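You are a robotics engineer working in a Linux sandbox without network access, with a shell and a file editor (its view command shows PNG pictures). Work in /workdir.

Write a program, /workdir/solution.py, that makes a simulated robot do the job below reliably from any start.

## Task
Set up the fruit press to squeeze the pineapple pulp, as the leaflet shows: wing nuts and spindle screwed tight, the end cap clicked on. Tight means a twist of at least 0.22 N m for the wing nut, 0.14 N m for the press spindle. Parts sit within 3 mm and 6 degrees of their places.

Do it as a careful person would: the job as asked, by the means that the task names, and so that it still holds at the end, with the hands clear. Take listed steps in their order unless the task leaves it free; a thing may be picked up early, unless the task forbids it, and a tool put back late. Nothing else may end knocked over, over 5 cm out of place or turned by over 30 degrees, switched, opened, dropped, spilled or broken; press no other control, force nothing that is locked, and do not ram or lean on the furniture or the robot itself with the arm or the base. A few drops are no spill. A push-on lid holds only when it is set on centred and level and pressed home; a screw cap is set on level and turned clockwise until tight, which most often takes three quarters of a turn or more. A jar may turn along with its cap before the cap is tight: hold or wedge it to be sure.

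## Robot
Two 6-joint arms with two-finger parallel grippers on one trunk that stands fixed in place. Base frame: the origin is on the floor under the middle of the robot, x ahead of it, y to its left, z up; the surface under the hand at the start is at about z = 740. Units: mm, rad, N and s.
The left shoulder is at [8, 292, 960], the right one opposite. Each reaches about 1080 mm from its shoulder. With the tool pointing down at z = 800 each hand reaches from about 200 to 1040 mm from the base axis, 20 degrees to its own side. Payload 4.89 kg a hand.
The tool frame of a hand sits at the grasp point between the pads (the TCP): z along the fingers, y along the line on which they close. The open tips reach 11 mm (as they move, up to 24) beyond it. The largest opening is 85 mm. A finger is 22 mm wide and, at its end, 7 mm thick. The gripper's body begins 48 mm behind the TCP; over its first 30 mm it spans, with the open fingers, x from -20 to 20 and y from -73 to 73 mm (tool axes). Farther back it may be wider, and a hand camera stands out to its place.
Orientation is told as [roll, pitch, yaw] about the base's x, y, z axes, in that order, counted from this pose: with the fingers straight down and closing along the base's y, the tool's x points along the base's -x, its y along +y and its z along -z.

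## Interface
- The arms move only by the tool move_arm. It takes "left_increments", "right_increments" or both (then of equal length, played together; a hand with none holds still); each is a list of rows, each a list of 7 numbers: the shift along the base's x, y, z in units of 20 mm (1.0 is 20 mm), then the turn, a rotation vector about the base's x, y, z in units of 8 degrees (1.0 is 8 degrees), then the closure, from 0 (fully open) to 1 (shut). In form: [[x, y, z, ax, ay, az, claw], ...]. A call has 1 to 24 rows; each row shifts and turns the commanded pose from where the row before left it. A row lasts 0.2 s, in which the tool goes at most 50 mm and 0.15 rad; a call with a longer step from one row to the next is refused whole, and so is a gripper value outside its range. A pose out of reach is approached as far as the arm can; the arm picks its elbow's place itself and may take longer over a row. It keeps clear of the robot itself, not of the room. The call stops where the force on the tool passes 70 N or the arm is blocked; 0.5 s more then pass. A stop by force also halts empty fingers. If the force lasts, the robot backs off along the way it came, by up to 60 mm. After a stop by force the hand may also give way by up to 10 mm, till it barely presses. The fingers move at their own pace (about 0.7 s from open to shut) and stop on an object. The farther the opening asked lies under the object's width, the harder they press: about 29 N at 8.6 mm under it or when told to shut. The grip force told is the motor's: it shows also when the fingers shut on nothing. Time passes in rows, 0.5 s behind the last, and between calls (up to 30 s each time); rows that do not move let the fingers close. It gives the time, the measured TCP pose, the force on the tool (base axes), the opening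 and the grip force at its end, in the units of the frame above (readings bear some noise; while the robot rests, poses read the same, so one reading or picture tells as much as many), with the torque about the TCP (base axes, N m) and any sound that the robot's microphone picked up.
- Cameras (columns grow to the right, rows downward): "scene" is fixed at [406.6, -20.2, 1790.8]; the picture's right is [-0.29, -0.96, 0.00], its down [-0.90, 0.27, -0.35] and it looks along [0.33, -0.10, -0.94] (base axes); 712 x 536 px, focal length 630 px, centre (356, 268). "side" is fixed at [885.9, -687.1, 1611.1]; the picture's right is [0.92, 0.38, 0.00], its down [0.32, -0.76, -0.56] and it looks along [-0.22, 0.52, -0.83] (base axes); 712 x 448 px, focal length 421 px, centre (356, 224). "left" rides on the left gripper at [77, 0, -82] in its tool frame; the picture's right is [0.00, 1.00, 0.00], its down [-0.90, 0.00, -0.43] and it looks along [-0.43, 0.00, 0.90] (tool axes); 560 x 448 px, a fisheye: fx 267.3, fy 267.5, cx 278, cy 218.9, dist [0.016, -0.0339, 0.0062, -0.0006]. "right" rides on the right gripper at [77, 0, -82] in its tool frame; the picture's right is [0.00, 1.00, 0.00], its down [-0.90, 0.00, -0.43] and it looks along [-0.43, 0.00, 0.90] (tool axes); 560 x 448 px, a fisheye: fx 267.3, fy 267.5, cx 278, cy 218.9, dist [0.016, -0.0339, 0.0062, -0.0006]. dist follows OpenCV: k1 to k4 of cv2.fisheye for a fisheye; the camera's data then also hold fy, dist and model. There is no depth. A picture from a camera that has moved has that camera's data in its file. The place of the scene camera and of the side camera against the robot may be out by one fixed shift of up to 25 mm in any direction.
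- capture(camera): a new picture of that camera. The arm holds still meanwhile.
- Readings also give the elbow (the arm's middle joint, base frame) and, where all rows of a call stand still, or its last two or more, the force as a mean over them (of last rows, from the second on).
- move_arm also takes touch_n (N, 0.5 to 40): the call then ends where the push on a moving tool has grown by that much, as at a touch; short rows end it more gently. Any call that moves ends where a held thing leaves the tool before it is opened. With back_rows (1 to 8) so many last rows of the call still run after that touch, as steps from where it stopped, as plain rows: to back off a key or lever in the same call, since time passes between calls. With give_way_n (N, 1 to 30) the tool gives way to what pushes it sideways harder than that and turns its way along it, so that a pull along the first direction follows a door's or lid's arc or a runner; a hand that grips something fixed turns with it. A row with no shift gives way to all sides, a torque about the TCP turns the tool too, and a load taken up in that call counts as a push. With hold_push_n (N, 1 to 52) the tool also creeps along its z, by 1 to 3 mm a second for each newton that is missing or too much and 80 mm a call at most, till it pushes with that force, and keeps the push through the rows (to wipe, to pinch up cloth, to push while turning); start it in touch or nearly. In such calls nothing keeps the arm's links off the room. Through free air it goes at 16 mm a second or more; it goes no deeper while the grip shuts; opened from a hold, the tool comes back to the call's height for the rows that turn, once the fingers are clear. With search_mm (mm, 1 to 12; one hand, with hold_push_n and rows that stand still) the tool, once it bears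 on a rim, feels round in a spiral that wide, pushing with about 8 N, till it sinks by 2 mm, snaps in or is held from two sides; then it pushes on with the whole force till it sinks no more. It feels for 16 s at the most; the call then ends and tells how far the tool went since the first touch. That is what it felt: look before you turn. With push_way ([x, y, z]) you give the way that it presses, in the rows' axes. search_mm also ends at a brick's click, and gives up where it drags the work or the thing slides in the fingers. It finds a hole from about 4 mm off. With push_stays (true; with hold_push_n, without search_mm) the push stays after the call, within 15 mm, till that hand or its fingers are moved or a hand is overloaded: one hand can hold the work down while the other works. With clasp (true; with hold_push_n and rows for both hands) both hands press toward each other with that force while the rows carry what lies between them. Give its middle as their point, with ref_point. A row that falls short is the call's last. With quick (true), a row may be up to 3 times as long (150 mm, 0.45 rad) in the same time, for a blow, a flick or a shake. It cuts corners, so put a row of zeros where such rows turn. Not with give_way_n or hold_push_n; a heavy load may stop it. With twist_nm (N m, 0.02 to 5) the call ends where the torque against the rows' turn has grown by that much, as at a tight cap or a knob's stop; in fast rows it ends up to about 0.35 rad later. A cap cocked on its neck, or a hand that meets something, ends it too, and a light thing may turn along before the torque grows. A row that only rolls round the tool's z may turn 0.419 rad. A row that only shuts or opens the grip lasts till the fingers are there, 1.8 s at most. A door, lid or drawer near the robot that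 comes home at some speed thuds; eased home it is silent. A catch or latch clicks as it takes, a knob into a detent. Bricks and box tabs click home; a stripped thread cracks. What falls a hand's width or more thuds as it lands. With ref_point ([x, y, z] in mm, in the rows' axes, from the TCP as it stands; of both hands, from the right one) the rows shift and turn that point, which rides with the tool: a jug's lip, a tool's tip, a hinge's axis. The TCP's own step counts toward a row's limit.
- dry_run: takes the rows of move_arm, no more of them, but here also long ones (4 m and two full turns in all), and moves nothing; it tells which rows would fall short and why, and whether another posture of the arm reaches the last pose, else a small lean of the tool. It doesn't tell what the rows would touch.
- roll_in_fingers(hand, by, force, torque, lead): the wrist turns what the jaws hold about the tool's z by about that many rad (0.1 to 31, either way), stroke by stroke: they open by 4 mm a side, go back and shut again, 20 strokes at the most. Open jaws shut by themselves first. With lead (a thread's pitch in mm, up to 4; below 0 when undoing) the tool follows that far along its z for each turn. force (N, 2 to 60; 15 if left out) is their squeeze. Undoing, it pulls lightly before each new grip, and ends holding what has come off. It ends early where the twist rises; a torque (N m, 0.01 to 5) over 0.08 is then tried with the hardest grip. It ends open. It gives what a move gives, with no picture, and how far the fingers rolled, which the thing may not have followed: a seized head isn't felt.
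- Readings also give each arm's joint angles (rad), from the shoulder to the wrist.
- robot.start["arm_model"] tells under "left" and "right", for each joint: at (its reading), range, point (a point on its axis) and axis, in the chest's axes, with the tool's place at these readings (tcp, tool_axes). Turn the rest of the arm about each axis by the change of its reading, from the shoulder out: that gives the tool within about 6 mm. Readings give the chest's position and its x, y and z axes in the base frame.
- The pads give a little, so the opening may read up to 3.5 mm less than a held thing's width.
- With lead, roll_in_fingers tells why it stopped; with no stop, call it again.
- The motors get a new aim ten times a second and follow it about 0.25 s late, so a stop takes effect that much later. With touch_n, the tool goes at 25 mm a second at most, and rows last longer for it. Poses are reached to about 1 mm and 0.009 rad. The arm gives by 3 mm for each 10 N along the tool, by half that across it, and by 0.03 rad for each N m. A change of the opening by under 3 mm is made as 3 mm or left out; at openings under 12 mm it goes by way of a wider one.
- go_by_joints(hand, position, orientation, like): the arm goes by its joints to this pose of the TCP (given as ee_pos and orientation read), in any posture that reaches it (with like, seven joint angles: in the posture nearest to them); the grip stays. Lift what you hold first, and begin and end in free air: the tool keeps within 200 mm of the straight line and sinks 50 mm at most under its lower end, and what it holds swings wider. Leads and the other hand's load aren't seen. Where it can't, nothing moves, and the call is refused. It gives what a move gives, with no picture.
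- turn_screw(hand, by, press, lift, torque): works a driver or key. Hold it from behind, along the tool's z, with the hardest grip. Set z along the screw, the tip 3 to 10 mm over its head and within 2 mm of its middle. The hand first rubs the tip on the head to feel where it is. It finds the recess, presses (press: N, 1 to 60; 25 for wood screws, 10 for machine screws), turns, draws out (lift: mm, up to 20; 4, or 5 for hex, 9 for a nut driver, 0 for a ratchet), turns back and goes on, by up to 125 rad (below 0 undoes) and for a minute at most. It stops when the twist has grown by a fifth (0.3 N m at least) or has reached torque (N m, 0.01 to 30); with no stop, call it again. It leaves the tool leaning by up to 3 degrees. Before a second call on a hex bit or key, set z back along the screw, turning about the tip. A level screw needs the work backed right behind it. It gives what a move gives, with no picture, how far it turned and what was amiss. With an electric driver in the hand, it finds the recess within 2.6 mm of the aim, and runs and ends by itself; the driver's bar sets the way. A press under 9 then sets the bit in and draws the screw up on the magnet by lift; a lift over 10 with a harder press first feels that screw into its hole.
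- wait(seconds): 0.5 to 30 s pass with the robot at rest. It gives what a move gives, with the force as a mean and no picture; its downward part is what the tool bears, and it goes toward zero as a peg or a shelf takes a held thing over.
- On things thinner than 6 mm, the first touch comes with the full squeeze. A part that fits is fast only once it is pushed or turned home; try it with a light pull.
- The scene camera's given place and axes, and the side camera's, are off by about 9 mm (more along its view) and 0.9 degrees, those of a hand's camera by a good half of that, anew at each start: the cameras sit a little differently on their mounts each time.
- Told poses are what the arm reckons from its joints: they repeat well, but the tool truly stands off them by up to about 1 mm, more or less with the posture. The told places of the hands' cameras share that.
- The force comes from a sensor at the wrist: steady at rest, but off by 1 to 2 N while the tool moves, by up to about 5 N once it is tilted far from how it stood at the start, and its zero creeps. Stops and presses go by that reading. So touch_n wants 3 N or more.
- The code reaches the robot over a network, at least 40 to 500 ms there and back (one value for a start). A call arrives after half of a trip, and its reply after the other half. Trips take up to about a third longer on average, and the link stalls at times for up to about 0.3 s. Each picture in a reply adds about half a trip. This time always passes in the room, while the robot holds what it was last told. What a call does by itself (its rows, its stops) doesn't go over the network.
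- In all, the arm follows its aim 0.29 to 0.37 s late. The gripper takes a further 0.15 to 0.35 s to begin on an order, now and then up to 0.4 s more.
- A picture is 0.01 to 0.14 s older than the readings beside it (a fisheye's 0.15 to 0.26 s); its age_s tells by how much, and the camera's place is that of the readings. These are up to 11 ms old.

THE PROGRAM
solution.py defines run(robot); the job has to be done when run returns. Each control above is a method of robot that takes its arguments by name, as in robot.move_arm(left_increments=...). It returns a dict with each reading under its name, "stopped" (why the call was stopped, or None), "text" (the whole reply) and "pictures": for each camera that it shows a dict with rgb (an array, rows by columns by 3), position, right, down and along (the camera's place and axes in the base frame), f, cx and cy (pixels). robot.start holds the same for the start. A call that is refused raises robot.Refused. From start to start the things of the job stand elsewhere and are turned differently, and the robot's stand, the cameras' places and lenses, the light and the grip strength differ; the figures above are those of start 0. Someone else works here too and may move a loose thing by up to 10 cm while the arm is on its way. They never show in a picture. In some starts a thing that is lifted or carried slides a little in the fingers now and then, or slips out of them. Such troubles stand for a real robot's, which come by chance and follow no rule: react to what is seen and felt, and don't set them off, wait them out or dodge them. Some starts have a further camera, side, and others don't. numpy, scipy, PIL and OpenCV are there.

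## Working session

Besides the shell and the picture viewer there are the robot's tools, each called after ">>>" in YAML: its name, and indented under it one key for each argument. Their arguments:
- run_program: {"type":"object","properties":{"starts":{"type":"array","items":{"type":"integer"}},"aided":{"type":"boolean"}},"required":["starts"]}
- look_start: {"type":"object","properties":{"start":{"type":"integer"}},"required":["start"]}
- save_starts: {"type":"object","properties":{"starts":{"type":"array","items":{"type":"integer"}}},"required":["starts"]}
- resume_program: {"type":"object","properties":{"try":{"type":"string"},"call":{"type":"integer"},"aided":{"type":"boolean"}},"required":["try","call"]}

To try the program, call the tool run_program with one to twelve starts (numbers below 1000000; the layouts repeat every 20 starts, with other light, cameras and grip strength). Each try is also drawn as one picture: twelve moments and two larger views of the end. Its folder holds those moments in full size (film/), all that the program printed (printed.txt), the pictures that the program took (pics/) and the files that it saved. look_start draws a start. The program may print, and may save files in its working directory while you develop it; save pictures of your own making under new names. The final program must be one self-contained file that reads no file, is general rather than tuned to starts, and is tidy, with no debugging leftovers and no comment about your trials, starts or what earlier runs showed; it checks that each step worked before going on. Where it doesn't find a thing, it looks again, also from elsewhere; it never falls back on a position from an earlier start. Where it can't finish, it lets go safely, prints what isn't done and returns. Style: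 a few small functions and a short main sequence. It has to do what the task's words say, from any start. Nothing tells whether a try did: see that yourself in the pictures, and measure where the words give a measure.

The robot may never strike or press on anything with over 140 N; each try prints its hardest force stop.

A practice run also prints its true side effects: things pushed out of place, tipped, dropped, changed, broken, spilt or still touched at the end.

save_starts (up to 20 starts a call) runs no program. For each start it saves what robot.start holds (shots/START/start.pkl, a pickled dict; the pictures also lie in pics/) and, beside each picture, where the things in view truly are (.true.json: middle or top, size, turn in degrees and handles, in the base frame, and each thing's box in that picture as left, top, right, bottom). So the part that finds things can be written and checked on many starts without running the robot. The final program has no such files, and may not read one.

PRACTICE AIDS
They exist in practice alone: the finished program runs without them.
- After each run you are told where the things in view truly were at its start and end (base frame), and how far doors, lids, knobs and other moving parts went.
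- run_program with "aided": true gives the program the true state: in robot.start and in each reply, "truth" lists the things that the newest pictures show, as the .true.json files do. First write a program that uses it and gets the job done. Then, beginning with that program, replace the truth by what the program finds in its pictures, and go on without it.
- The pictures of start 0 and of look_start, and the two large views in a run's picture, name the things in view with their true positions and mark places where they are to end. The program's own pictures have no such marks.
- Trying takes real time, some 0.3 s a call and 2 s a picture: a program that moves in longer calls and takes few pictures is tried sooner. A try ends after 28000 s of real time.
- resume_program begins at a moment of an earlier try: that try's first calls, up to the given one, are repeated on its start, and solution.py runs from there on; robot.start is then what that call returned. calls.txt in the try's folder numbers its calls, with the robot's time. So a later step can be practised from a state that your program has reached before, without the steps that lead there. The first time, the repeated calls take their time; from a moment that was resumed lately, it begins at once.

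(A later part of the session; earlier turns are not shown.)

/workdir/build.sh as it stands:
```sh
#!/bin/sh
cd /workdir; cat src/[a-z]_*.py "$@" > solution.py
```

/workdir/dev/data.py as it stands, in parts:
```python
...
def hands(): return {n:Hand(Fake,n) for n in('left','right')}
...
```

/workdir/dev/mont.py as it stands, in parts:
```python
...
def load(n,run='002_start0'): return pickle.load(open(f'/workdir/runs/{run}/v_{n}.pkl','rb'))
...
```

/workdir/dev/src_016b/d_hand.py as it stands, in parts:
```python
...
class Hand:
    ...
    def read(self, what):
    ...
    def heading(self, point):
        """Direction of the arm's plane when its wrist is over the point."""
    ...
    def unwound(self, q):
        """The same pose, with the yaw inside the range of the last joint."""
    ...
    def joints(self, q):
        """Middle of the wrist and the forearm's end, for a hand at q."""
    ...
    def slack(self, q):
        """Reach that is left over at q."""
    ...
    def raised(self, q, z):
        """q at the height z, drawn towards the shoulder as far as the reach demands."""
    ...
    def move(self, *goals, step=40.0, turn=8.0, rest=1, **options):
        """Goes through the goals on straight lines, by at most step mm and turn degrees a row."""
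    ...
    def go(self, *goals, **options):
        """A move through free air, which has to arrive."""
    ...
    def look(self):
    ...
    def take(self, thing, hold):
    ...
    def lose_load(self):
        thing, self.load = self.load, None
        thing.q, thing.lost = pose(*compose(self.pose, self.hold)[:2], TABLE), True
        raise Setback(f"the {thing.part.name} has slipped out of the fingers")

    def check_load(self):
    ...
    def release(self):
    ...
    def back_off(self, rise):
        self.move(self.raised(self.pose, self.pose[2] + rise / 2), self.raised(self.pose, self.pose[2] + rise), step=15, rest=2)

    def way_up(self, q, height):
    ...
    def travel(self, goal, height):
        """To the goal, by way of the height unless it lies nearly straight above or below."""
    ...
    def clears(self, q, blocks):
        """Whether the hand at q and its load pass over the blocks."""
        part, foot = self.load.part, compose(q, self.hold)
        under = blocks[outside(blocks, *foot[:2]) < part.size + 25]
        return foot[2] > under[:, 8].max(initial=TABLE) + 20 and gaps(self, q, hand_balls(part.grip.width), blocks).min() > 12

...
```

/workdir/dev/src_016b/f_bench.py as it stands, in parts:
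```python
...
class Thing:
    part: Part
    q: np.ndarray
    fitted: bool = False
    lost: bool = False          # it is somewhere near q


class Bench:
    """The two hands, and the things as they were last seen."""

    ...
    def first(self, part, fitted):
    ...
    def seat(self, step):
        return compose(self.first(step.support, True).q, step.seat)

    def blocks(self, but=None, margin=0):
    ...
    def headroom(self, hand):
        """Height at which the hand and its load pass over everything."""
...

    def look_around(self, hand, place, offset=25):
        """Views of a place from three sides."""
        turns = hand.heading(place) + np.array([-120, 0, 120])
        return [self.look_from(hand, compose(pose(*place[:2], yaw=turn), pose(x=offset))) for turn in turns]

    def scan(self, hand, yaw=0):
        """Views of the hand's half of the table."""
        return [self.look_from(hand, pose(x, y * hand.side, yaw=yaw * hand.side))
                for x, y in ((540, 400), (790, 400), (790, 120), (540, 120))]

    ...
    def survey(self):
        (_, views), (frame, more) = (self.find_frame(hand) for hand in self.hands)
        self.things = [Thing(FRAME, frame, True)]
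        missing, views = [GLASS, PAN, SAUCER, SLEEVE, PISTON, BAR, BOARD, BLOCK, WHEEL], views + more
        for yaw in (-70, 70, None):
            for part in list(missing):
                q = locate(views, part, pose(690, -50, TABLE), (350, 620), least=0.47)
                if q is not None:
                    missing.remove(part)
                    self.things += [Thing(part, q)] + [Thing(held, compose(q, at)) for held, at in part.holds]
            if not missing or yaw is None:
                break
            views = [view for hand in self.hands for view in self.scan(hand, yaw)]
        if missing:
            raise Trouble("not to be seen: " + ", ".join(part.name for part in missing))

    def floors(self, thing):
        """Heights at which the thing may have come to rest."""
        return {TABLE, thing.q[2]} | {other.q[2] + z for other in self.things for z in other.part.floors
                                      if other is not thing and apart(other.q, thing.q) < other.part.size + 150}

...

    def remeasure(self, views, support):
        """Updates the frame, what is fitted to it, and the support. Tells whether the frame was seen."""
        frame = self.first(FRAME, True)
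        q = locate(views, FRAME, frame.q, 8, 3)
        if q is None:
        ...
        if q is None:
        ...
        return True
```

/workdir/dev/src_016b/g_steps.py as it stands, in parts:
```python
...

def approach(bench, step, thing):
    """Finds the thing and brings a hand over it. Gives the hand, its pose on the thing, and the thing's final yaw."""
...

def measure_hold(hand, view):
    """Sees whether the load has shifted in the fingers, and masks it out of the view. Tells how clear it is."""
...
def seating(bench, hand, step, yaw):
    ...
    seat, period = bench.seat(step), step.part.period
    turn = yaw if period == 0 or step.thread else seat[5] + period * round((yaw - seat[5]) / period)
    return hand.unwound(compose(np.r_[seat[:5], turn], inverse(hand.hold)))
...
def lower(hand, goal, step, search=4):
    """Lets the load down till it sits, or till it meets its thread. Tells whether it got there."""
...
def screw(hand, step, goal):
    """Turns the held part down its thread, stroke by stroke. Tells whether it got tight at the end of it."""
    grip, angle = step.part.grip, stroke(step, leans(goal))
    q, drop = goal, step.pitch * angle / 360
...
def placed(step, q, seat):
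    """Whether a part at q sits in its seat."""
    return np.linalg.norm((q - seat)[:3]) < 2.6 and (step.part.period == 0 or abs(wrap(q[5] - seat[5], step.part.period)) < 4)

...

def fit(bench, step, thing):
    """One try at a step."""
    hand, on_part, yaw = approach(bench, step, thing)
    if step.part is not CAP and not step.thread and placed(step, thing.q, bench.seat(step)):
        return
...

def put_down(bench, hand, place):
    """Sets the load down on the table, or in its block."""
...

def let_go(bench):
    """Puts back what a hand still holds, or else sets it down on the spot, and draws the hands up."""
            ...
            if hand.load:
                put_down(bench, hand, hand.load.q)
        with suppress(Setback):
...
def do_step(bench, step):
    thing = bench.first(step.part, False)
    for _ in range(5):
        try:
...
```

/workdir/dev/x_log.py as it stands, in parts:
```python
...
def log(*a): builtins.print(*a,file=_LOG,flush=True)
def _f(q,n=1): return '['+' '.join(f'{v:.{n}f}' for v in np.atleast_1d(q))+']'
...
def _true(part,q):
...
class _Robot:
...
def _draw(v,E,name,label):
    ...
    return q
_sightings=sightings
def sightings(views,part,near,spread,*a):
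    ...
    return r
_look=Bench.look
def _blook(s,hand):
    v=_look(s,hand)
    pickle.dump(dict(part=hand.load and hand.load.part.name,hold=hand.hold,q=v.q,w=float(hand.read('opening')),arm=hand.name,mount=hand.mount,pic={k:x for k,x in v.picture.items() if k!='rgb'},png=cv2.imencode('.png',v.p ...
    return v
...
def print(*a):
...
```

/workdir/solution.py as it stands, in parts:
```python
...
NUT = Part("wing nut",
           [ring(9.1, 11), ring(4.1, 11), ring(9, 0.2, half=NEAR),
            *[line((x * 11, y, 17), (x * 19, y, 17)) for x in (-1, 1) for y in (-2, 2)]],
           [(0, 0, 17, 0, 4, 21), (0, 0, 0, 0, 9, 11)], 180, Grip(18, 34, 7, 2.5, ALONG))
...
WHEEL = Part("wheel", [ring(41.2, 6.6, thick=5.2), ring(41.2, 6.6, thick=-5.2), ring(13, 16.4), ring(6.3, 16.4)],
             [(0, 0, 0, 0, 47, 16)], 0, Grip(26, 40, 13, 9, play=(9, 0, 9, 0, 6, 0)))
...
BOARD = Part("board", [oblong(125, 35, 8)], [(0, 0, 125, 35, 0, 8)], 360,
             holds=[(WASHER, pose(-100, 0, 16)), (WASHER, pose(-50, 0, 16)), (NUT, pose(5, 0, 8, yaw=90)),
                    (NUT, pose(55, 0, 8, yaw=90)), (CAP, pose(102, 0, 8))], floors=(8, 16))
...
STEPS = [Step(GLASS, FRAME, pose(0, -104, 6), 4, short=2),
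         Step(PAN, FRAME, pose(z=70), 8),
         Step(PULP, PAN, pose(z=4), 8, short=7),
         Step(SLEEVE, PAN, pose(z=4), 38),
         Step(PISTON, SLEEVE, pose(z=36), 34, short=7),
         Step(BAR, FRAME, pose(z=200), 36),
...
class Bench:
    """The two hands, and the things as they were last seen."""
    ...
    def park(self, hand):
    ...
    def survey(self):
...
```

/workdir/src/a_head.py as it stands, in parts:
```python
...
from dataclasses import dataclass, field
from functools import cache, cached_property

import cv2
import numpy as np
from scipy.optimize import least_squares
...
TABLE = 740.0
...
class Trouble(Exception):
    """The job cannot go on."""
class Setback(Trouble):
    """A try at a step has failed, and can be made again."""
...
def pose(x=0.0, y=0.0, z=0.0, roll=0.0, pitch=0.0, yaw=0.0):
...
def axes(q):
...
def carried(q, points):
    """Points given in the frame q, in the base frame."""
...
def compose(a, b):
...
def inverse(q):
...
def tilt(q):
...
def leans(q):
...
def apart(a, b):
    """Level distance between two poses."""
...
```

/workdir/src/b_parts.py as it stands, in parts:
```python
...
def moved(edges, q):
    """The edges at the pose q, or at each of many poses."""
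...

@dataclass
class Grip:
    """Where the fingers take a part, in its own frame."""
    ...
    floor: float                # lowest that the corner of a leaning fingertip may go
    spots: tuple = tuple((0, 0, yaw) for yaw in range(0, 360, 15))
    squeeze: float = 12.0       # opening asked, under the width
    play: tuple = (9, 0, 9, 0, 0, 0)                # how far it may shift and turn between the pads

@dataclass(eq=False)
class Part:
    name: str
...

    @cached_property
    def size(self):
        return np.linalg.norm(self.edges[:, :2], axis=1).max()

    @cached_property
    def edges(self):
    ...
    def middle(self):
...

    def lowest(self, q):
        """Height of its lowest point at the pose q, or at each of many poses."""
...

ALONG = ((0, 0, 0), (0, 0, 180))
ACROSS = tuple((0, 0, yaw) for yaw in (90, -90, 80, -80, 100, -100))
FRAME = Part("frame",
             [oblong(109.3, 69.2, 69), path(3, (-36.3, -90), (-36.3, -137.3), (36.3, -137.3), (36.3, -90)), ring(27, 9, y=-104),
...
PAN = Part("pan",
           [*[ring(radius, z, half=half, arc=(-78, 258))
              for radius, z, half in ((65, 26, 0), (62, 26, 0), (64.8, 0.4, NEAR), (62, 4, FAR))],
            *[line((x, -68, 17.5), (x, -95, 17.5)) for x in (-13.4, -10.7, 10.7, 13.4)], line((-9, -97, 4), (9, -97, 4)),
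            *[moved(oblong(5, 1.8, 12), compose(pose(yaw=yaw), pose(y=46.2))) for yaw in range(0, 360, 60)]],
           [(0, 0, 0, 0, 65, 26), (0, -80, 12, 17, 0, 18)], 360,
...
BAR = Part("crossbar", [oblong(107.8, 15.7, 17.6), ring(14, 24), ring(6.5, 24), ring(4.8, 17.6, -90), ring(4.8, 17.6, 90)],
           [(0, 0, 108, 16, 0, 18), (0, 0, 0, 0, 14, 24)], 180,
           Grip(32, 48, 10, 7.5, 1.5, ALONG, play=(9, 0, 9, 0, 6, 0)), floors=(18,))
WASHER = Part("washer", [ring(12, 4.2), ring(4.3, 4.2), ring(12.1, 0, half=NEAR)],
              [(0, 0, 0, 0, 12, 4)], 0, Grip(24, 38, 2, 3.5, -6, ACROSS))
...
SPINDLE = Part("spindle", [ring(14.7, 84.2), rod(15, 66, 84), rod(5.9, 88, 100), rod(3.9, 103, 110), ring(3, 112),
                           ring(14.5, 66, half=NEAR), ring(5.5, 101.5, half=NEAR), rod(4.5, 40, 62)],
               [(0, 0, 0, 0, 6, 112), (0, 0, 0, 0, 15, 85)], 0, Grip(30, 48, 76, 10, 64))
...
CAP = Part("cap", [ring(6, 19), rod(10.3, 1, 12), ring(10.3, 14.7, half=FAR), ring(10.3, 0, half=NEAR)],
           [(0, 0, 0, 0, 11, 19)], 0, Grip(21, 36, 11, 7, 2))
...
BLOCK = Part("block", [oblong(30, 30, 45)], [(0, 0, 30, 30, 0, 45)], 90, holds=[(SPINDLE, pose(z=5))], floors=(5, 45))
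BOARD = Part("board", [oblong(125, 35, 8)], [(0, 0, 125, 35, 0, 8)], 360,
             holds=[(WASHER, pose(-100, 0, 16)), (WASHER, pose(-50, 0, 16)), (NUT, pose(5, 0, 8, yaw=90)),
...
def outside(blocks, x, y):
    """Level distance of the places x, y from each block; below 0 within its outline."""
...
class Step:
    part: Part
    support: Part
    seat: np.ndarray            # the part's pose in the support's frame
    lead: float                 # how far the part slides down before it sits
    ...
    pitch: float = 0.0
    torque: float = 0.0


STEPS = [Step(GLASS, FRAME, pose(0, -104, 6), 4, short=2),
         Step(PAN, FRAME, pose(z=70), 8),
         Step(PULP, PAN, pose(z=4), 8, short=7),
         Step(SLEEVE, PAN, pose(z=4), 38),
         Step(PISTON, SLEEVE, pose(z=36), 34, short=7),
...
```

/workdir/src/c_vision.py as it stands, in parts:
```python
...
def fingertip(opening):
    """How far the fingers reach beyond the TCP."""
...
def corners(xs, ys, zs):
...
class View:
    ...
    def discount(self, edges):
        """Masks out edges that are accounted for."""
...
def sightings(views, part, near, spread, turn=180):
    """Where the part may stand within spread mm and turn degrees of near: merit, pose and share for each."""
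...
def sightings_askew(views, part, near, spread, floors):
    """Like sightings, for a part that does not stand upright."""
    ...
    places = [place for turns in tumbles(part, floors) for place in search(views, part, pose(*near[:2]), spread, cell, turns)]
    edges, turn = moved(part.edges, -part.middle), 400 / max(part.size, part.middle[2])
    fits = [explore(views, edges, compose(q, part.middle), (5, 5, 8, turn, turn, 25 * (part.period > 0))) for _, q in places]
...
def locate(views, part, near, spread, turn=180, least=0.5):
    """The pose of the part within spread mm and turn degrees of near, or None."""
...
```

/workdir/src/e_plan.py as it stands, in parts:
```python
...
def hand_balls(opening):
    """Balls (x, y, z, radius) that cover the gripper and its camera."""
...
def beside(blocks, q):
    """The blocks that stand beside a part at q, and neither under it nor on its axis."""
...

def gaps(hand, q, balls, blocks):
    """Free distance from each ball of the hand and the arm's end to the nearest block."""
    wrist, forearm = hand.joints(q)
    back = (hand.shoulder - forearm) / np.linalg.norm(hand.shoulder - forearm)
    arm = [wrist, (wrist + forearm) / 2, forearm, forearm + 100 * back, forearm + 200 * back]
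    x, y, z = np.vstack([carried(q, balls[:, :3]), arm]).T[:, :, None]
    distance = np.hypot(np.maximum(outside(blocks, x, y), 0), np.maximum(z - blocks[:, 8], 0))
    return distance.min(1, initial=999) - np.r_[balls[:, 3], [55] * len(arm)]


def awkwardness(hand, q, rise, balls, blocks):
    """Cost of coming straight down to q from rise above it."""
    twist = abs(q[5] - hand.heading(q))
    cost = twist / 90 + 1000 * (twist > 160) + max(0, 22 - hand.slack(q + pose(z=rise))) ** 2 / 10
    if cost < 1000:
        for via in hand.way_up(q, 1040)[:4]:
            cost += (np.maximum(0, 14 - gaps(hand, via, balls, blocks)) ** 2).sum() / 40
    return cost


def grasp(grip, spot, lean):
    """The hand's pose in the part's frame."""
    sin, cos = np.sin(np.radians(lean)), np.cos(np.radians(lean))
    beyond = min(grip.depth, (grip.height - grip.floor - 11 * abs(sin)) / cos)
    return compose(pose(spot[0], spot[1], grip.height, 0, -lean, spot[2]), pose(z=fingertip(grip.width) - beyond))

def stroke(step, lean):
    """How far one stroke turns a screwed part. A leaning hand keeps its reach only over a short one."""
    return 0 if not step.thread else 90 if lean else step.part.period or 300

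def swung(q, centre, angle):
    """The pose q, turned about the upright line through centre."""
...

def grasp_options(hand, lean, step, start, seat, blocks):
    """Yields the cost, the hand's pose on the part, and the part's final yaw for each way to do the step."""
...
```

```bash
cd /workdir; python3 - <<'E'
def sub(f,a,b,n=1):
    s=open(f).read();assert s.count(a)>=1,(f,a);assert n==0 or s.count(a)==n,(f,a,s.count(a));open(f,'w').write(s.replace(a,b))
def cut(f,a,b,new):
    s=open(f).read();i=s.index(a);j=s.index(b,i) if b else len(s);open(f,'w').write(s[:i]+new+s[j:])
A,B,C,D,E,F,G=[f'src/{n}.py' for n in('a_head','b_parts','c_vision','d_hand','e_plan','f_bench','g_steps')]
sub(B,'''@dataclass
class Grip:''','''ALL_ROUND = tuple((0, 0, yaw) for yaw in range(0, 360, 15))
ALONG = ((0, 0, 0), (0, 0, 180))
ACROSS = tuple((0, 0, yaw) for yaw in (90, -90, 80, -80, 100, -100))


@dataclass
class Grip:''')
sub(B,'''    spots: tuple = tuple((0, 0, yaw) for yaw in range(0, 360, 15))
''','''    spots: tuple = ALL_ROUND    # x, y and yaw of the hand
''')
sub(B,'''ALONG = ((0, 0, 0), (0, 0, 180))
ACROSS = tuple((0, 0, yaw) for yaw in (90, -90, 80, -80, 100, -100))
FRAME =''','FRAME =')
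sub(B,'''    def lowest(self, q):''','''    @cached_property
    def span(self):
        return max(self.size, self.middle[2])

    def lowest(self, q):''')
sub(B,'[(0, 0, 125, 35, 0, 8)], 360,','[(0, 0, 125, 35, 0, 8), (-100, 0, 6, 30, 0, 16), (-50, 0, 6, 30, 0, 16)], 360,')
sub(B,'    support: Part\n','    support: Part               # None where the part is put back\n')
sub(C,'400 / max(part.size, part.middle[2])','400 / part.span')
sub(D,'''        return foot[2] > under[:, 8].max(initial=TABLE) + 20 and gaps(self, q, hand_balls(part.grip.width), blocks).min() > 12''',
'''        return (part.lowest(foot) > under[:, 8].max(initial=TABLE) + 20
                and gaps(self, q, hand_balls(part.grip.width), blocks).min() > 12)''')
cut(E,'def gaps(','def grasp(','''def gaps(hand, q, balls, blocks):
    """Free distance from each ball of the hand and the arm's end to the nearest block, or to the table."""
    wrist, forearm = hand.joints(q)
    back = (hand.shoulder - forearm) / np.linalg.norm(hand.shoulder - forearm)
    arm = [wrist, (wrist + forearm) / 2, forearm, forearm + 100 * back, forearm + 200 * back]
    x, y, z = np.vstack([carried(q, balls[:, :3]), arm]).T[:, :, None]
    radii = np.r_[balls[:, 3], [55] * len(arm)]
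    to_blocks = np.hypot(np.maximum(outside(blocks, x, y), 0), np.maximum(z - blocks[:, 8], 0)).min(1, initial=999)
    to_table = np.where(radii > 12, z[:, 0] - TABLE, 999)       # the fingertips may come right down to it
    return np.minimum(to_blocks, to_table) - radii


def awkwardness(hand, q, rise, balls, blocks):
    """Cost of coming straight down to q from rise above it."""
    twist = abs(q[5] - hand.heading(q))
    cost = twist / 90 + 1000 * (twist > 160) + max(0, 22 - hand.slack(q + pose(z=rise))) ** 2 / 10
    cost += max(0, tilt(q) - 30) ** 2 / 40 + max(0, hand.joints(q)[0][0] - q[0] - 120) / 5
    if cost < 1000:
        for via in hand.way_up(q, 1040)[:4]:
            cost += (np.maximum(0, 14 - gaps(hand, via, balls, blocks)) ** 2).sum() / 40
    return cost


''')
cut(E,'def grasp_options(',None,'''def overreach(part, start, on_part):
    """How far the hand has to stay back, so that its fingertips stay over the level on which the part lies."""
    q, y = compose(start, on_part), part.grip.gap / 2 + 7
    tips = carried(q, corners((-11, 11), (-y, y), (-fingertip(part.grip.width),)))
    return max(0, part.lowest(start) - tips[:, 2].min()) / max(axes(q)[2, 2], 0.3)


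def pick_options(hand, lean, step, start, blocks):
    """Yields the cost and the hand's pose on the part for each way to pick it up."""
    part, stray = step.part, step.support is None
    for spot in ALL_ROUND if stray and part.period == 0 else part.grip.spots:
        on_part = grasp(part.grip, spot, lean)
        back = overreach(part, start, on_part) if stray else 0
        on_part = compose(on_part, pose(z=back))
        q = hand.unwound(compose(start, on_part))
        yield back ** 2 + awkwardness(hand, q, 45, hand_balls(part.grip.gap), beside(blocks, start)), on_part


def seat_options(hand, on_part, step, seat, blocks):
    """Yields the cost and the part's final yaw for each way to seat it."""
    balls, blocks = hand_balls(step.part.grip.gap), beside(blocks, seat)
    for yaw in seat[5] + np.arange(0, 360, 15 if step.any_yaw else step.part.period):
        q = hand.unwound(compose(np.r_[seat[:5], yaw], on_part))
        costs = [awkwardness(hand, q, step.lead + 8, balls, blocks)]
        if step.thread:
            costs += [awkwardness(hand, swung(q, seat, -stroke(step, q) * share), 12, balls, blocks) for share in (0.5, 1)]
        yield max(costs), yaw


def choose_grasp(hands, step, start, seat, blocks):
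    """The hand, its pose on the part and the part's final yaw. It leans only to gain reach or room."""
    best = (np.inf,)
    for size in (0, 8, 15, 22, 28) + (38, 48, 57) * bool(leans(start)):
        toll = 4 + size / 4 if size else 0
        for hand, lean in product(hands, {size, -size}) if toll < best[0] else ():
            picks = sorted(pick_options(hand, lean, step, start, blocks), key=itemgetter(0))
            for cost, on_part in picks[:1 if step.any_yaw else None]:
                more, yaw = min(seat_options(hand, on_part, step, seat, blocks))
                crossing = 2 * (hand.side * start[1] < 0)
                best = min(best, (cost + more + toll + crossing, hand, on_part, yaw), key=itemgetter(0))
    if best[0] > (300 if step.support else 100):
        raise Trouble(f"the {step.part.name} cannot be reached as it lies")
    return best[1:]


''')
sub(E,'''def stroke(step, lean):
    """How far one stroke turns a screwed part. A leaning hand keeps its reach only over a short one."""
    return 0 if not step.thread else 90 if lean else step.part.period or 300''','''def stroke(step, q):
    """How far one stroke from q turns a screwed part. A leaning hand keeps its reach only over a short one."""
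    return 90 if leans(q) else step.part.period or 300''')
sub(G,'stroke(step, leans(goal))','stroke(step, goal)')
sub(B,'''    torque: float = 0.0

''','''    torque: float = 0.0

    @property
    def any_yaw(self):
        return self.part.period == 0 or self.thread > 0

''')
sub(A,'from functools import cache, cached_property\n','from functools import cache, cached_property\nfrom itertools import product\nfrom operator import itemgetter\n')
sub(F,'''    lost: bool = False          # it is somewhere near q
''','''    lost: bool = False          # it is somewhere near q

    def __post_init__(self):
        self.home = self.q
''')
sub(F,'''        return compose(self.first(step.support, True).q, step.seat)
''','''        seat = compose(self.first(step.support, True).q, step.seat)
        if step.support is PAN:         # which has play between its pins
            seat[:2] = (seat[:2] + self.first(FRAME, True).q[:2]) / 2
        return seat
''')
cut(F,'    def look_around(','    def scan(','''    def look_around(self, hand, place, height=None):
        """Views of a place from three sides: from on high, or from as near to the height as there is room."""
        views, blocks = [], self.blocks(margin=10)
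        for turn in hand.heading(place) + np.array([-120, 0, 120]):
            q, z = compose(pose(*place[:2], yaw=turn), pose(x=0 if height else 25)), height or self.headroom(hand)
            while gaps(hand, hand.raised(q, z), hand_balls(hand.asked), blocks).min() < 12 and z < self.headroom(hand):
                z += 10
            self.travel(hand, hand.raised(q, z))
            views.append(self.look(hand))
        return views

''')
cut(F,'    def floors(','    def remeasure(','''    def candidates(self, views, thing, near, spread):
        """How the thing may stand or lie within spread of near: merit, pose and share for each way, best first."""
        others = [other for other in self.things if other is not thing]
        for view, other in product(views, others):
            view.discount(moved(np.vstack(other.part.outline), other.q))
        floors = sorted({TABLE, round(thing.part.lowest(thing.q))} | {
            round(other.q[2] + z) for other in others for z in other.part.floors
            if apart(other.q, near) < other.part.size + np.max(spread)})
        seen = [(merit - 0.1, q, share) for merit, q, share in sightings_askew(views, thing.part, near, spread, floors)]
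        for z in floors:
            seen += sightings(views, thing.part, pose(*near[:2], z, yaw=thing.home[5]), spread)
        taken = [other.q for other in others if other.part is thing.part or other.part.grip and not other.fitted]
        return sorted((s for s in seen if all(apart(s[1], q) > 10 for q in taken)), key=itemgetter(0), reverse=True)

    def inspect(self, views, thing, near, spread):
        """Looks closely at the places where the views may show the thing. Gives its pose, or None."""
        best, places = (0, None, 0), []
        for _, q, _ in self.candidates(views, thing, near, spread):
            place = compose(q, thing.part.middle)
            if best[2] < 0.65 and len(places) < 4 and all(apart(place, other) > 20 for other in places):
                places.append(place)
                close = self.look_around(self.hands[int(place[1] < 0)], place, place[2] + thing.part.span + 55)
                close += [view for view in views if apart(view.q, place) < 250]
                best = max([best] + self.candidates(close, thing, place, 22), key=itemgetter(0))
        return best[1] if best[2] > 0.5 else None

    def seek(self, thing):
        """Looks for a lost thing round about where it was, and then all over the table."""
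        q = self.inspect(self.look_around(self.hands[int(thing.q[1] < 0)], thing.q), thing, thing.q, 140)
        if q is None:
            q = self.inspect([view for hand in self.hands for view in self.scan(hand, -70)], thing, *WORKTOP)
        if q is None:
            raise Trouble(f"the {thing.part.name} is not to be seen")
        thing.q, thing.lost = q, False

''')
sub(F,'q = locate(views, part, pose(690, -50, TABLE), (350, 620), least=0.47)','q = locate(views, part, *WORKTOP, least=0.47)')
sub(F,'''@dataclass(eq=False)
class Thing:''','''WORKTOP = pose(690, -50, TABLE), (350, 620)         # middle and half size of what the hands reach


@dataclass(eq=False)
class Thing:''')
cut(G,'def approach(','def measure_hold(','''def hover(bench, step, thing, seat):
    """Brings a hand over the thing. Gives the hand, its pose on the thing, and the thing's final yaw."""
    hand, on_part, yaw = choose_grasp(bench.hands, step, thing.q, seat, bench.blocks(thing))
    hand.asked = step.part.grip.gap
    goal = hand.unwound(compose(thing.q, on_part))
    bench.travel(hand, hand.raised(goal, goal[2] + 58))
    return hand, on_part, yaw


def pinpoint(bench, hand, thing):
    """Measures the thing from close by."""
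    q = locate([bench.look(hand)], thing.part, thing.q, 8, 6, least=0.48)
    if q is None:
        thing.lost = True
        raise Setback(f"the {thing.part.name} is not where it was")
    thing.q = q
    if np.linalg.norm((q - thing.home)[:3]) < 5:
        thing.home = q


def pick(bench, hand, thing, on_part):
    """Takes hold of the thing and lifts it."""
    grip, goal = thing.part.grip, hand.unwound(compose(thing.q, on_part))
    across = axes(goal)[:, 1]
    up = pose(*(0, 0, 1) - across[2] * across)
    thing.lost = True
    hand.go(goal + 34 * up)
    hand.move(goal, step=5, touch_n=6)
    if hand.pose[2] > goal[2] + 3.5:
        raise Setback(f"the fingers met something on the way to the {thing.part.name}")
    width = hand.grip(max(0, grip.width - grip.squeeze))
    hold = inverse(on_part)
    hold[[0, 2]] = compose(inverse(hand.pose), thing.q)[[0, 2]]
    hand.take(thing, hold)
    share = measure_hold(hand, bench.look(hand))
    if abs(width - grip.width) > min(4, grip.width - 1.2) or thing.part in (PAN, BAR) and share < 0.42:
        hand.load = None
        hand.grip(grip.gap)
        raise Setback(f"the fingers missed the {thing.part.name}")
    thing.lost = False
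    hand.move(goal + 12 * up, goal + 45 * up, step=12, rest=0)


''')
sub(G,"turn = yaw if period == 0 or step.thread else","turn = yaw if step.any_yaw else")
sub(G,'< 2.6 and','< 2.5 and')
cut(G,'def fit(','    if step.part is not CAP and','''def way_home(thing):
    return Step(thing.part, None, thing.home, 40 if thing.part is SPINDLE else 8, short=10)


def put_back(bench, hand):
    """Sets the load down upright where it came from."""
    thing, step = hand.load, way_home(hand.load)
    _, yaw = min(seat_options(hand, inverse(hand.hold), step, thing.home, bench.blocks(thing)))
    goal = hand.unwound(compose(np.r_[thing.home[:5], yaw], inverse(hand.hold)))
    bench.travel(hand, hand.raised(goal, goal[2] + step.lead + 20))
    hand.check_load()
    lower(hand, goal, step, search=10)
    hand.release()
    thing.q = thing.home
    hand.back_off(55)


def recover(bench, thing):
    """Finds a lost thing, and puts it back if it cannot be fitted from where it lies."""
    bench.seek(thing)
    if leans(thing.q) or thing.part is WASHER and thing.q[2] < thing.home[2] - 2:
        hand, on_part, _ = hover(bench, way_home(thing), thing, thing.home)
        pick(bench, hand, thing, on_part)
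        put_back(bench, hand)


def fit(bench, step, thing):
    """One try at a step."""
    if thing.lost:
        recover(bench, thing)
    hand, on_part, yaw = hover(bench, step, thing, bench.seat(step))
    pinpoint(bench, hand, thing)
''')
cut(G,'def put_down(','def let_go(','')
sub(G,'put_down(bench, hand, hand.load.q)','put_back(bench, hand)')
sub(G,'for _ in range(5):','for _ in range(7):')
E
sed -n '/^def fit/,$p' src/g_steps.py; cat dev/t1.py
```

```text
def fit(bench, step, thing):
    """One try at a step."""
    if thing.lost:
        recover(bench, thing)
    hand, on_part, yaw = hover(bench, step, thing, bench.seat(step))
    pinpoint(bench, hand, thing)
    if step.part is not CAP and not step.thread and placed(step, thing.q, bench.seat(step)):
        return
    pick(bench, hand, thing, on_part)
    goal = insert(bench, hand, step, yaw)
    tight = step.thread and screw(hand, step, goal)
    hand.release()
    if step.part is CAP:
        press(hand, goal)
    hand.back_off(55)
    if tight:
        thing.q[:3] = bench.seat(step)[:3]
    elif step.thread:
        raise Trouble(f"the {step.part.name} does not get tight")
    else:
        confirm(bench, hand, step, thing)


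def let_go(bench):
    """Puts back what a hand still holds, or else sets it down on the spot, and draws the hands up."""
    for hand in bench.hands:
        with suppress(Setback):
            if hand.load:
                put_back(bench, hand)
        with suppress(Setback):
            if hand.load:
                hand.move(np.r_[hand.pose[:2], TABLE, hand.pose[3:]], step=5, touch_n=5)
                hand.release()
        if hand.pose[2] < bench.headroom(hand):
            hand.back_off(50)


def do_step(bench, step):
    thing = bench.first(step.part, False)
    for _ in range(7):
        try:
            fit(bench, step, thing)
            thing.fitted = True
            return
        except Setback as why:
            print(f"Setback: {why}.")
            let_go(bench)
    raise Trouble(f"the {step.part.name} could not be fitted")


def run(robot):
    bench, todo = Bench(robot), list(STEPS)
    try:
        bench.survey()
        while todo:
            do_step(bench, todo[0])
            print(f"The {todo.pop(0).part.name} is in place.")
    except (Trouble, robot.Refused) as why:
        print(f"Stopped: {why}. Not done: {', '.join(step.part.name for step in todo)}.")
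        let_go(bench)
    for hand in bench.hands:
        with suppress(Trouble):
            bench.park(hand)
from data import *
from layouts import truth
import time
H=list(hands().values())
for s in(0,5,9,14,16,18,19):
    T=[Thing(p,q,p is FRAME) for p,q in from_truth(truth(s))];b=Bench(Fake);b.things=T;t0=time.time();o=''
    for st in STEPS:
        t=b.first(st.part,False);h,g,y=choose_grasp(b.hands,st,t.q,b.seat(st),b.blocks(t));t.q=np.r_[b.seat(st)[:5],y];t.fitted=True;o+=f' {st.part.name[:3]}:{h.name[0]}{g[4]:.0f}'
    print(s,o,time.time()-t0)
```

```bash
cd /workdir; cat > dev/ed.py <<'E'
def sub(f,a,b,n=1):
    s=open(f).read();assert s.count(a)>=1,(f,a);assert n==0 or s.count(a)==n,(f,a,s.count(a));open(f,'w').write(s.replace(a,b))
def cut(f,a,b,new):
    s=open(f).read();i=s.index(a);j=s.index(b,i) if b else len(s);open(f,'w').write(s[:i]+new+s[j:])
A,B,C,D,E,F,G=[f'/workdir/src/{n}.py' for n in('a_head','b_parts','c_vision','d_hand','e_plan','f_bench','g_steps')]
E
cd dev; python3 - <<'EE'
from ed import *
sub(F,'{TABLE, round(thing.part.lowest(thing.q))}','{TABLE, round(thing.q[2])}')
sub(G,'''def recover(bench, thing):
    """Finds a lost thing, and puts it back if it cannot be fitted from where it lies."""
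''','''def recover(bench, step, thing):
    """Finds a lost thing, and puts it back if it cannot be fitted from where it lies."""
    thing.q = pose(*thing.q[:2], bench.seat(step)[2] + step.thread)     # it may have dropped into its seat
''')
sub(G,'recover(bench, thing)','recover(bench, step, thing)')
sub(G,'''        if hand.pose[2] < bench.headroom(hand):
            hand.back_off(50)
''','''        hand.back_off(max(0, bench.headroom(hand) - hand.pose[2]))
        hand.grip(85)
''')
sub(D,'''        thing.q, thing.lost = pose(*compose(self.pose, self.hold)[:2], TABLE), True''','''        thing.q, thing.lost = compose(self.pose, self.hold), True''')
sub(D,'''        self.move(self.raised(self.pose, self.pose[2] + rise / 2), self.raised(self.pose, self.pose[2] + rise), step=15, rest=2)''',
'''        self.move(*self.way_up(self.pose, self.pose[2] + rise)[1:], step=15, rest=2)''')
EE
python3 t1.py; git -C /workdir status >/dev/null 2>&1; sed -i 's/^from data/from data/' t1.py; cat layouts.py; grep -h "^==" ../runs/016_start2[0569]/log.txt | awk '{printf "%s ",substr($2,1,3)":"substr($(NF-8),1,1)$(NF-3)} NR%13==0{print ""}'
```

```text
0  gla:r0 pan:l0 pul:l0 sle:l0 pis:l0 cro:r0 was:r0 was:r0 win:r0 win:r0 spi:r0 whe:r0 cap:r0 1.831554651260376
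5  gla:l0 pan:l0 pul:l0 sle:l0 pis:l0 cro:r0 was:r0 was:r0 win:r0 win:r0 spi:r0 whe:r0 cap:r0 2.1573705673217773
9  gla:l0 pan:l0 pul:r0 sle:l-15 pis:l-15 cro:r0 was:r-15 was:r0 win:r-22 win:r0 spi:r-8 whe:r-8 cap:r-8 4.907597064971924
14  gla:l0 pan:l0 pul:l0 sle:l0 pis:l0 cro:l-22 was:l0 was:r-8 win:l0 win:r-8 spi:r-15 whe:r-15 cap:r-15 4.8594160079956055
16  gla:l0 pan:l0 pul:l0 sle:l0 pis:l0 cro:r-22 was:l0 was:r-8 win:l0 win:r-8 spi:r-22 whe:r-15 cap:r-15 5.219049453735352
18  gla:l0 pan:l0 pul:l0 sle:l-15 pis:l0 cro:r0 was:r0 was:r0 win:r0 win:r0 spi:r0 whe:r0 cap:r0 3.0548806190490723
19  gla:l0 pan:l0 pul:l0 sle:l-8 pis:l-8 cro:r-8 was:l0 was:r0 win:l0 win:r0 spi:r-8 whe:r-8 cap:r-8 3.472503662109375
import json,glob,pickle,numpy as np
def truth(s):
    T={}
    for f in glob.glob(f'/workdir/shots/{s}/pics/*.true.json'):
        for t in json.load(open(f))['things']: T[(t['name'],tuple(t['centre']))]=t
    return list(T.values())
def slack(p,z,side):
    d=np.hypot(p[0]-60,p[1]-420*side); return np.hypot(np.sqrt(816**2-(z+242-960)**2)+100,134)-d
if __name__=='__main__':
  for s in range(20):
    T={t['name']:t for t in truth(s)};f=T['press frame'];a=np.radians(f['yaw']);ex=np.array([np.cos(a),np.sin(a)]);ey=np.array([-ex[1],ex[0]])
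    c=np.array(f['centre'][:2])+34*ey
    o=f'{s:2d} axis {c.round()} '
    for side in(-1,1): o+=' | '+'RL'[side>0]+' '+' '.join(f'{v:5.0f}' for v in[slack(c,1047,side),slack(c+90*ex,1003,side),slack(c-90*ex,1003,side),slack(c-105*ey,840,side)])
    o+=' | Lpick '+' '.join(f"{slack(T[n]['centre'],z,1):5.0f}" for n,z in[('crossbar',790),('wing nut',790),('end cap',790),('press spindle',880),('hand wheel',790),('juice pan',790),('perforated sleeve',820)])
    o+=' | Rpick '+' '.join(f"{slack(T[n]['centre'],z,-1):5.0f}" for n,z in[('press spindle',880),('hand wheel',790)])
    print(o)
gla:r0.0 pan:l0.0 pul:l0.0 sle:l0.0 pis:l0.0 cro:r0.0 was:r0.0 was:r0.0 win:r0.0 win:r0.0 spi:r0.0 whe:r0.0 cap:r0.0 
gla:l0.0 pan:l0.0 pul:l0.0 sle:l0.0 pis:l0.0 cro:r0.0 was:r0.0 was:r0.0 win:r0.0 win:r0.0 spi:r0.0 whe:r0.0 cap:r0.0 
gla:l0.0 pan:l0.0 pul:l0.0 sle:l0.0 pis:r0.0 cro:r0.0 was:r0.0 was:r0.0 win:r0.0 win:r0.0 spi:r0.0 whe:r0.0 cap:r0.0 
gla:l0.0 pan:l0.0 pul:r0.0 sle:l-15.0 pis:l-15.0 cro:r0.0 was:r-15.0 was:r-15.0 was:r-15.0 was:r-15.0 was:r-15.0 was:r-15.0 was:r-15.0 
was:r-15.0 was:r-15.0 
```

```bash
cd /workdir; cat > dev/x_drop.py <<'E'


# ================= development: leave parts askew on purpose, then recover them (practice only)
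def _seat(s,step):
    if step.support is FRAME: return compose(s.first(FRAME,True).q,step.seat)
    return compose(_seat(s,next(t for t in STEPS if t.part is step.support)),step.seat)
Bench.seat=_seat
def _spoil(bench,hand,thing,rng):
    P=thing.part;blocks=bench.blocks(thing);balls=hand_balls(P.grip.gap);front=bench.first(BOARD,False).q[0]
    for _ in range(4000):
        xy=thing.home[:2]+rng.uniform(-1,1,2)*(30 if P is WASHER else 110 if P in(CAP,NUT) else 220);o=outside(blocks,*xy);yaw=rng.uniform(0,360)
        if P in(PAN,WHEEL,WASHER,BAR):
            r=dict(pan=65,wheel=47,washer=12,crossbar=16)[P.name];i=o.argmin();top=blocks[i,8]
            if P is WASHER: i=np.argmin(o+99*(blocks[:,8]!=TABLE+16));top=TABLE+16
            if not(.2*r<o[i]<.4*r) or top>TABLE+(20 if P is not WHEEL else 50) or (P is not WASHER and (o<(r+12 if P is not BAR else 100)).sum()>1+(P is BAR)*3): continue
            at=pose(*xy,top+2,yaw=yaw);goal=hand.unwound(compose(at,inverse(hand.hold)))
        else:
            if o.min()<P.span+22 or xy[0]<front+15 or xy[0]>thing.home[0]+40+80*(P in(CAP,NUT)): continue
            goal=hand.unwound(pose(*xy,0,0,rng.choice([60,-60]),yaw));goal[2]=TABLE+3-P.lowest(compose(goal,hand.hold))
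        if gaps(hand,goal,balls,blocks).min()>(3 if P is not WASHER else -3) and awkwardness(hand,goal,45,balls,beside(blocks,compose(goal,hand.hold)))<45: break
    else: log('NOSPOT');put_back(bench,hand);return False
    bench.travel(hand,hand.raised(goal,goal[2]+35));hand.move(goal-pose(z=4),step=4,touch_n=4);hand.release();hand.back_off(60);thing.lost=True;let_go(bench)
    return True
def _drops(robot):
    bench=Bench(robot);bench.survey();rng=np.random.default_rng(int(bench.things[0].q[0]*10))
    for step in [s for i,s in enumerate(STEPS) if s.part is not STEPS[i-1].part and s.part.name in _WHICH]:
        thing=bench.first(step.part,False);out=None
        try:
            hand,on_part,yaw=hover(bench,step,thing,bench.seat(step));pinpoint(bench,hand,thing);pick(bench,hand,thing,on_part)
            if not _spoil(bench,hand,thing,rng): continue
        except Trouble as why:
            log('TROUBLE',why);let_go(bench)
            if not thing.lost: continue
        bench.look(hand);was=_true(thing.part,thing.q);log('SPOILED',step.part.name,was);whys=[]
        for n in range(3):
            try:
                if thing.lost: recover(bench,step,thing)
                hand,on_part,yaw=hover(bench,step,thing,bench.seat(step));pinpoint(bench,hand,thing);out='ok'+_true(thing.part,thing.q)[-6:];break
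            except Trouble as why:
                whys.append(str(why)[:60]);log('WHY',why);let_go(bench)
                if not isinstance(why,Setback): break
        let_go(bench);log('RESULT',step.part.name,was[-7:],out,whys)
    for hand in bench.hands: bench.park(hand)
_WHICH=('glass','pan','pulp','sleeve','crossbar','washer','wing nut','spindle','wheel','cap')
def run(robot):
    try: _drops(_Robot(robot))
    except Exception: log(traceback.format_exc());builtins.print(traceback.format_exc()[-600:])
E
cd dev; python3 - <<'EE'
from ed import *
L='x_log.py'
cut(L,'_sightings=sightings','_look=Bench.look','''_cands=Bench.candidates
def _bc(s,views,thing,near,spread):
    import time;t0=time.time();r=_cands(s,views,thing,near,spread);P=thing.part
    log(f'   candidates {P.name} spread {spread} {time.time()-t0:.0f}s',*[f'{m:.2f}/{sh:.2f}{_f(compose(q,P.middle)[:3],0)}t{tilt(q):.0f}' for m,q,sh in r[:4]],_true(P,r[0][1] if r else near))
    if r and np.max(spread)<50: _draw(views[0],moved(P.edges,r[0][1]),f"o_{_ST['pic']:03d}_cand.jpg",f"{_ST['pic']} {P.name} {r[0][2]:.2f} t{tilt(r[0][1]):.0f}")
    return r
Bench.candidates=_bc
''')
sub(L,"things=[(t.part.name,t.q,t.fitted) for t in s.things])","things=[(t.part.name,t.q,t.fitted,t.lost) for t in s.things])")
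EE
cd ..; ./build.sh dev/x_log.py dev/x_drop.py; python3 -c "import ast;ast.parse(open('solution.py').read())"; python3 -m pyflakes solution.py 2>/dev/null | head
```

```text
(no output)
```

>>> run_program:
  starts: [32,33,35,37,40,43]
  aided: true

```text
start 32: the program ran to its end; ended at 1779 s after 527 calls; force stops 0; side effects: none; picture: runs/017_start32/film.png
truly, at the start (base frame, mm): press frame middle [721.0, -104.0, 858.0], turned -85.0 degrees; juice glass middle [524.0, -63.0, 765.0], turned -27.0 degrees; juice pan middle [809.0, 114.0, 753.0], turned -81.0 degrees; perforated sleeve middle [781.0, 273.0, 775.0], turned -169.0 degrees; pineapple pulp bundle middle [579.0, 152.0, 763.0], turned -58.0 degrees; wooden piston middle [599.0, 293.0, 763.0], turned -67.0 degrees; crossbar middle [654.0, -445.0, 752.0], turned 77.0 degrees; thick washer middle [499.0, -256.0, 758.0], turned -90.0 degrees; thick washer middle [499.0, -306.0, 758.0], turned -90.0 degrees; hand wheel middle [792.0, -445.0, 748.0], turned -163.0 degrees; wing nut middle [499.0, -361.0, 758.0], turned 0.0 degrees; wing nut middle [499.0, -411.0, 758.0], turned 0.0 degrees; press spindle middle [794.0, -304.0, 801.0], turned -88.0 degrees; end cap middle [499.0, -458.0, 757.0], turned -90.0 degrees; parts board middle [499.0, -356.0, 748.0], turned -90.0 degrees; small saucer middle [579.0, 152.0, 748.0], turned -58.0 degrees
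truly, at the end (base frame, mm): press frame middle [721.0, -104.0, 858.0], turned -85.0 degrees; juice glass middle [528.0, -168.0, 765.0], turned 152.0 degrees; juice pan middle [808.0, 114.0, 753.0], turned -82.0 degrees; perforated sleeve middle [782.0, 273.0, 775.0], turned 0.0 degrees; pineapple pulp bundle middle [543.0, -27.0, 758.0], turned 71.0 degrees; wooden piston middle [599.0, 293.0, 763.0], turned -67.0 degrees; crossbar middle [652.0, -446.0, 752.0], turned 77.0 degrees; thick washer middle [500.0, -256.0, 758.0], turned 148.0 degrees; thick washer middle [495.0, -307.0, 758.0], turned -89.0 degrees; hand wheel middle [792.0, -442.0, 748.0], turned -38.0 degrees; wing nut middle [590.0, -283.0, 750.0], turned -91.0 degrees; wing nut middle [497.0, -412.0, 758.0], turned 1.0 degrees; press spindle middle [798.0, -288.0, 801.0], turned -92.0 degrees; end cap middle [562.0, -510.0, 750.0], turned -20.0 degrees; parts board middle [496.0, -357.0, 748.0], turned -89.0 degrees; cracker tray middle [615.0, 665.0, 761.0], turned -90.0 degrees

start 33: the program ran to its end; ended at 1726 s after 493 calls; force stops 0; side effects: none; picture: runs/017_start33/film.png
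truly, at the start (base frame, mm): press frame middle [685.0, -3.0, 858.0], turned 81.0 degrees; juice glass middle [505.0, -27.0, 765.0], turned 128.0 degrees; juice pan middle [772.0, 236.0, 753.0], turned -89.0 degrees; perforated sleeve middle [802.0, 397.0, 775.0], turned -114.0 degrees; pineapple pulp bundle middle [549.0, 296.0, 763.0], turned -109.0 degrees; wooden piston middle [486.0, 159.0, 763.0], turned -126.0 degrees; crossbar middle [645.0, -259.0, 752.0], turned -84.0 degrees; thick washer middle [514.0, -186.0, 758.0], turned -86.0 degrees; thick washer middle [517.0, -236.0, 758.0], turned -86.0 degrees; hand wheel middle [706.0, -450.0, 748.0], turned -154.0 degrees; wing nut middle [521.0, -291.0, 758.0], turned 4.0 degrees; wing nut middle [524.0, -341.0, 758.0], turned 4.0 degrees; press spindle middle [726.0, -211.0, 801.0], turned -78.0 degrees; end cap middle [527.0, -388.0, 757.0], turned -86.0 degrees; spindle block middle [726.0, -211.0, 762.0], turned -78.0 degrees; parts board middle [521.0, -286.0, 748.0], turned -86.0 degrees
truly, at the end (base frame, mm):

start 35: the program ran to its end; ended at 2509 s after 694 calls; force stops 2, the hardest at 70 N; side effects: none; picture: runs/017_start35/film.png
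truly, at the start (base frame, mm): press frame middle [597.0, 60.0, 858.0], turned 152.0 degrees; juice glass middle [844.0, 177.0, 765.0], turned 48.0 degrees; juice pan middle [669.0, 285.0, 753.0], turned -90.0 degrees; perforated sleeve middle [852.0, 413.0, 775.0], turned 17.0 degrees; pineapple pulp bundle middle [474.0, 375.0, 763.0], turned -93.0 degrees; wooden piston middle [633.0, 411.0, 763.0], turned -19.0 degrees; crossbar middle [657.0, -440.0, 752.0], turned -6.0 degrees; thick washer middle [510.0, -158.0, 758.0], turned -99.0 degrees; thick washer middle [502.0, -207.0, 758.0], turned -99.0 degrees; hand wheel middle [672.0, -311.0, 748.0], turned 176.0 degrees; wing nut middle [494.0, -262.0, 758.0], turned -9.0 degrees; wing nut middle [486.0, -311.0, 758.0], turned -9.0 degrees; press spindle middle [733.0, -185.0, 801.0], turned -70.0 degrees; end cap middle [479.0, -357.0, 757.0], turned -99.0 degrees; parts board middle [494.0, -257.0, 748.0], turned -99.0 degrees; small saucer middle [474.0, 375.0, 748.0], turned -93.0 degrees
truly, at the end (base frame, mm): press frame middle [597.0, 60.0, 858.0], turned 152.0 degrees; juice glass middle [833.0, -18.0, 765.0], turned -162.0 degrees; juice pan middle [670.0, 285.0, 753.0], turned -90.0 degrees; perforated sleeve middle [887.0, 445.0, 780.0], turned -18.0 degrees; pineapple pulp bundle middle [497.0, 180.0, 758.0], turned -25.0 degrees; wooden piston middle [633.0, 411.0, 763.0], turned -19.0 degrees; crossbar middle [604.0, -342.0, 756.0], turned 117.0 degrees; thick washer middle [503.0, -144.0, 755.0], turned -173.0 degrees; thick washer middle [502.0, -208.0, 758.0], turned -99.0 degrees; hand wheel middle [673.0, -311.0, 748.0], turned -59.0 degrees; wing nut middle [570.0, -154.0, 750.0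], turned -52.0 degrees; wing nut middle [486.0, -311.0, 758.0], turned -9.0 degrees; press spindle middle [733.0, -185.0, 801.0], turned -70.0 degrees; end cap middle [577.0, -441.0, 750.0], turned 169.0 degrees; small saucer middle [474.0, 375.0, 748.0], turned -93.0 degrees; white bearing middle [480.0, -635.0, 758.0], turned -90.0 degrees

start 37: the program ran to its end; ended at 2416 s after 670 calls; force stops 0; side effects: none; picture: runs/017_start37/film.png
truly, at the start (base frame, mm): press frame middle [645.0, -105.0, 858.0], turned -179.0 degrees; juice glass middle [574.0, 52.0, 765.0], turned 165.0 degrees; juice pan middle [717.0, 155.0, 753.0], turned 1.0 degrees; perforated sleeve middle [859.0, -57.0, 775.0], turned 3.0 degrees; pineapple pulp bundle middle [531.0, 190.0, 763.0], turned -90.0 degrees; wooden piston middle [662.0, 310.0, 763.0], turned -146.0 degrees; crossbar middle [651.0, -408.0, 752.0], turned -87.0 degrees; thick washer middle [511.0, -276.0, 758.0], turned -87.0 degrees; thick washer middle [514.0, -326.0, 758.0], turned -87.0 degrees; hand wheel middle [760.0, -442.0, 748.0], turned -73.0 degrees; wing nut middle [517.0, -381.0, 758.0], turned 3.0 degrees; wing nut middle [520.0, -431.0, 758.0], turned 3.0 degrees; press spindle middle [741.0, -279.0, 801.0], turned -94.0 degrees; end cap middle [523.0, -478.0, 757.0], turned -87.0 degrees; small saucer middle [531.0, 190.0, 748.0], turned -90.0 degrees; parts board middle [517.0, -376.0, 748.0], turned -87.0 degrees
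truly, at the end (base frame, mm):

start 40: the program ran to its end; ended at 1485 s after 446 calls; force stops 0; side effects: none; picture: runs/017_start40/film.png
truly, at the start (base frame, mm): press frame middle [684.0, -99.0, 858.0], turned -84.0 degrees; juice glass middle [500.0, -140.0, 765.0], turned -139.0 degrees; juice pan middle [939.0, 59.0, 753.0], turned 106.0 degrees; perforated sleeve middle [922.0, 236.0, 775.0], turned -169.0 degrees; pineapple pulp bundle middle [653.0, 175.0, 763.0], turned -93.0 degrees; wooden piston middle [670.0, 306.0, 763.0], turned 176.0 degrees; crossbar middle [656.0, -380.0, 752.0], turned -99.0 degrees; thick washer middle [533.0, -286.0, 758.0], turned -84.0 degrees; thick washer middle [538.0, -336.0, 758.0], turned -84.0 degrees; hand wheel middle [805.0, -484.0, 748.0], turned 174.0 degrees; wing nut middle [543.0, -390.0, 758.0], turned 6.0 degrees; wing nut middle [548.0, -440.0, 758.0], turned 6.0 degrees; press spindle middle [775.0, -323.0, 801.0], turned -113.0 degrees; end cap middle [553.0, -487.0, 757.0], turned -84.0 degrees; small saucer middle [653.0, 175.0, 748.0], turned -93.0 degrees; parts board middle [543.0, -385.0, 748.0], turned -84.0 degrees
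truly, at the end (base frame, mm):

start 43: the program ran to its end; ended at 1105 s after 367 calls; force stops 0; side effects: none; picture: runs/017_start43/film.png
truly, at the start (base frame, mm): press frame middle [647.0, -149.0, 858.0], turned 102.0 degrees; juice glass middle [469.0, -266.0, 765.0], turned 69.0 degrees; juice pan middle [701.0, 83.0, 753.0], turned -103.0 degrees; perforated sleeve middle [756.0, 239.0, 775.0], turned -55.0 degrees; pineapple pulp bundle middle [491.0, 98.0, 763.0], turned -91.0 degrees; wooden piston middle [637.0, 248.0, 763.0], turned -78.0 degrees; crossbar middle [618.0, -441.0, 752.0], turned -94.0 degrees; thick washer middle [505.0, -355.0, 758.0], turned -88.0 degrees; thick washer middle [506.0, -405.0, 758.0], turned -88.0 degrees; hand wheel middle [730.0, -533.0, 748.0], turned 130.0 degrees; wing nut middle [508.0, -460.0, 758.0], turned 2.0 degrees; wing nut middle [509.0, -510.0, 758.0], turned 2.0 degrees; press spindle middle [717.0, -364.0, 801.0], turned -76.0 degrees; end cap middle [511.0, -557.0, 757.0], turned -88.0 degrees; parts board middle [508.0, -455.0, 748.0], turned -88.0 degrees; small saucer middle [491.0, 98.0, 748.0], turned -91.0 degrees
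truly, at the end (base frame, mm):
```

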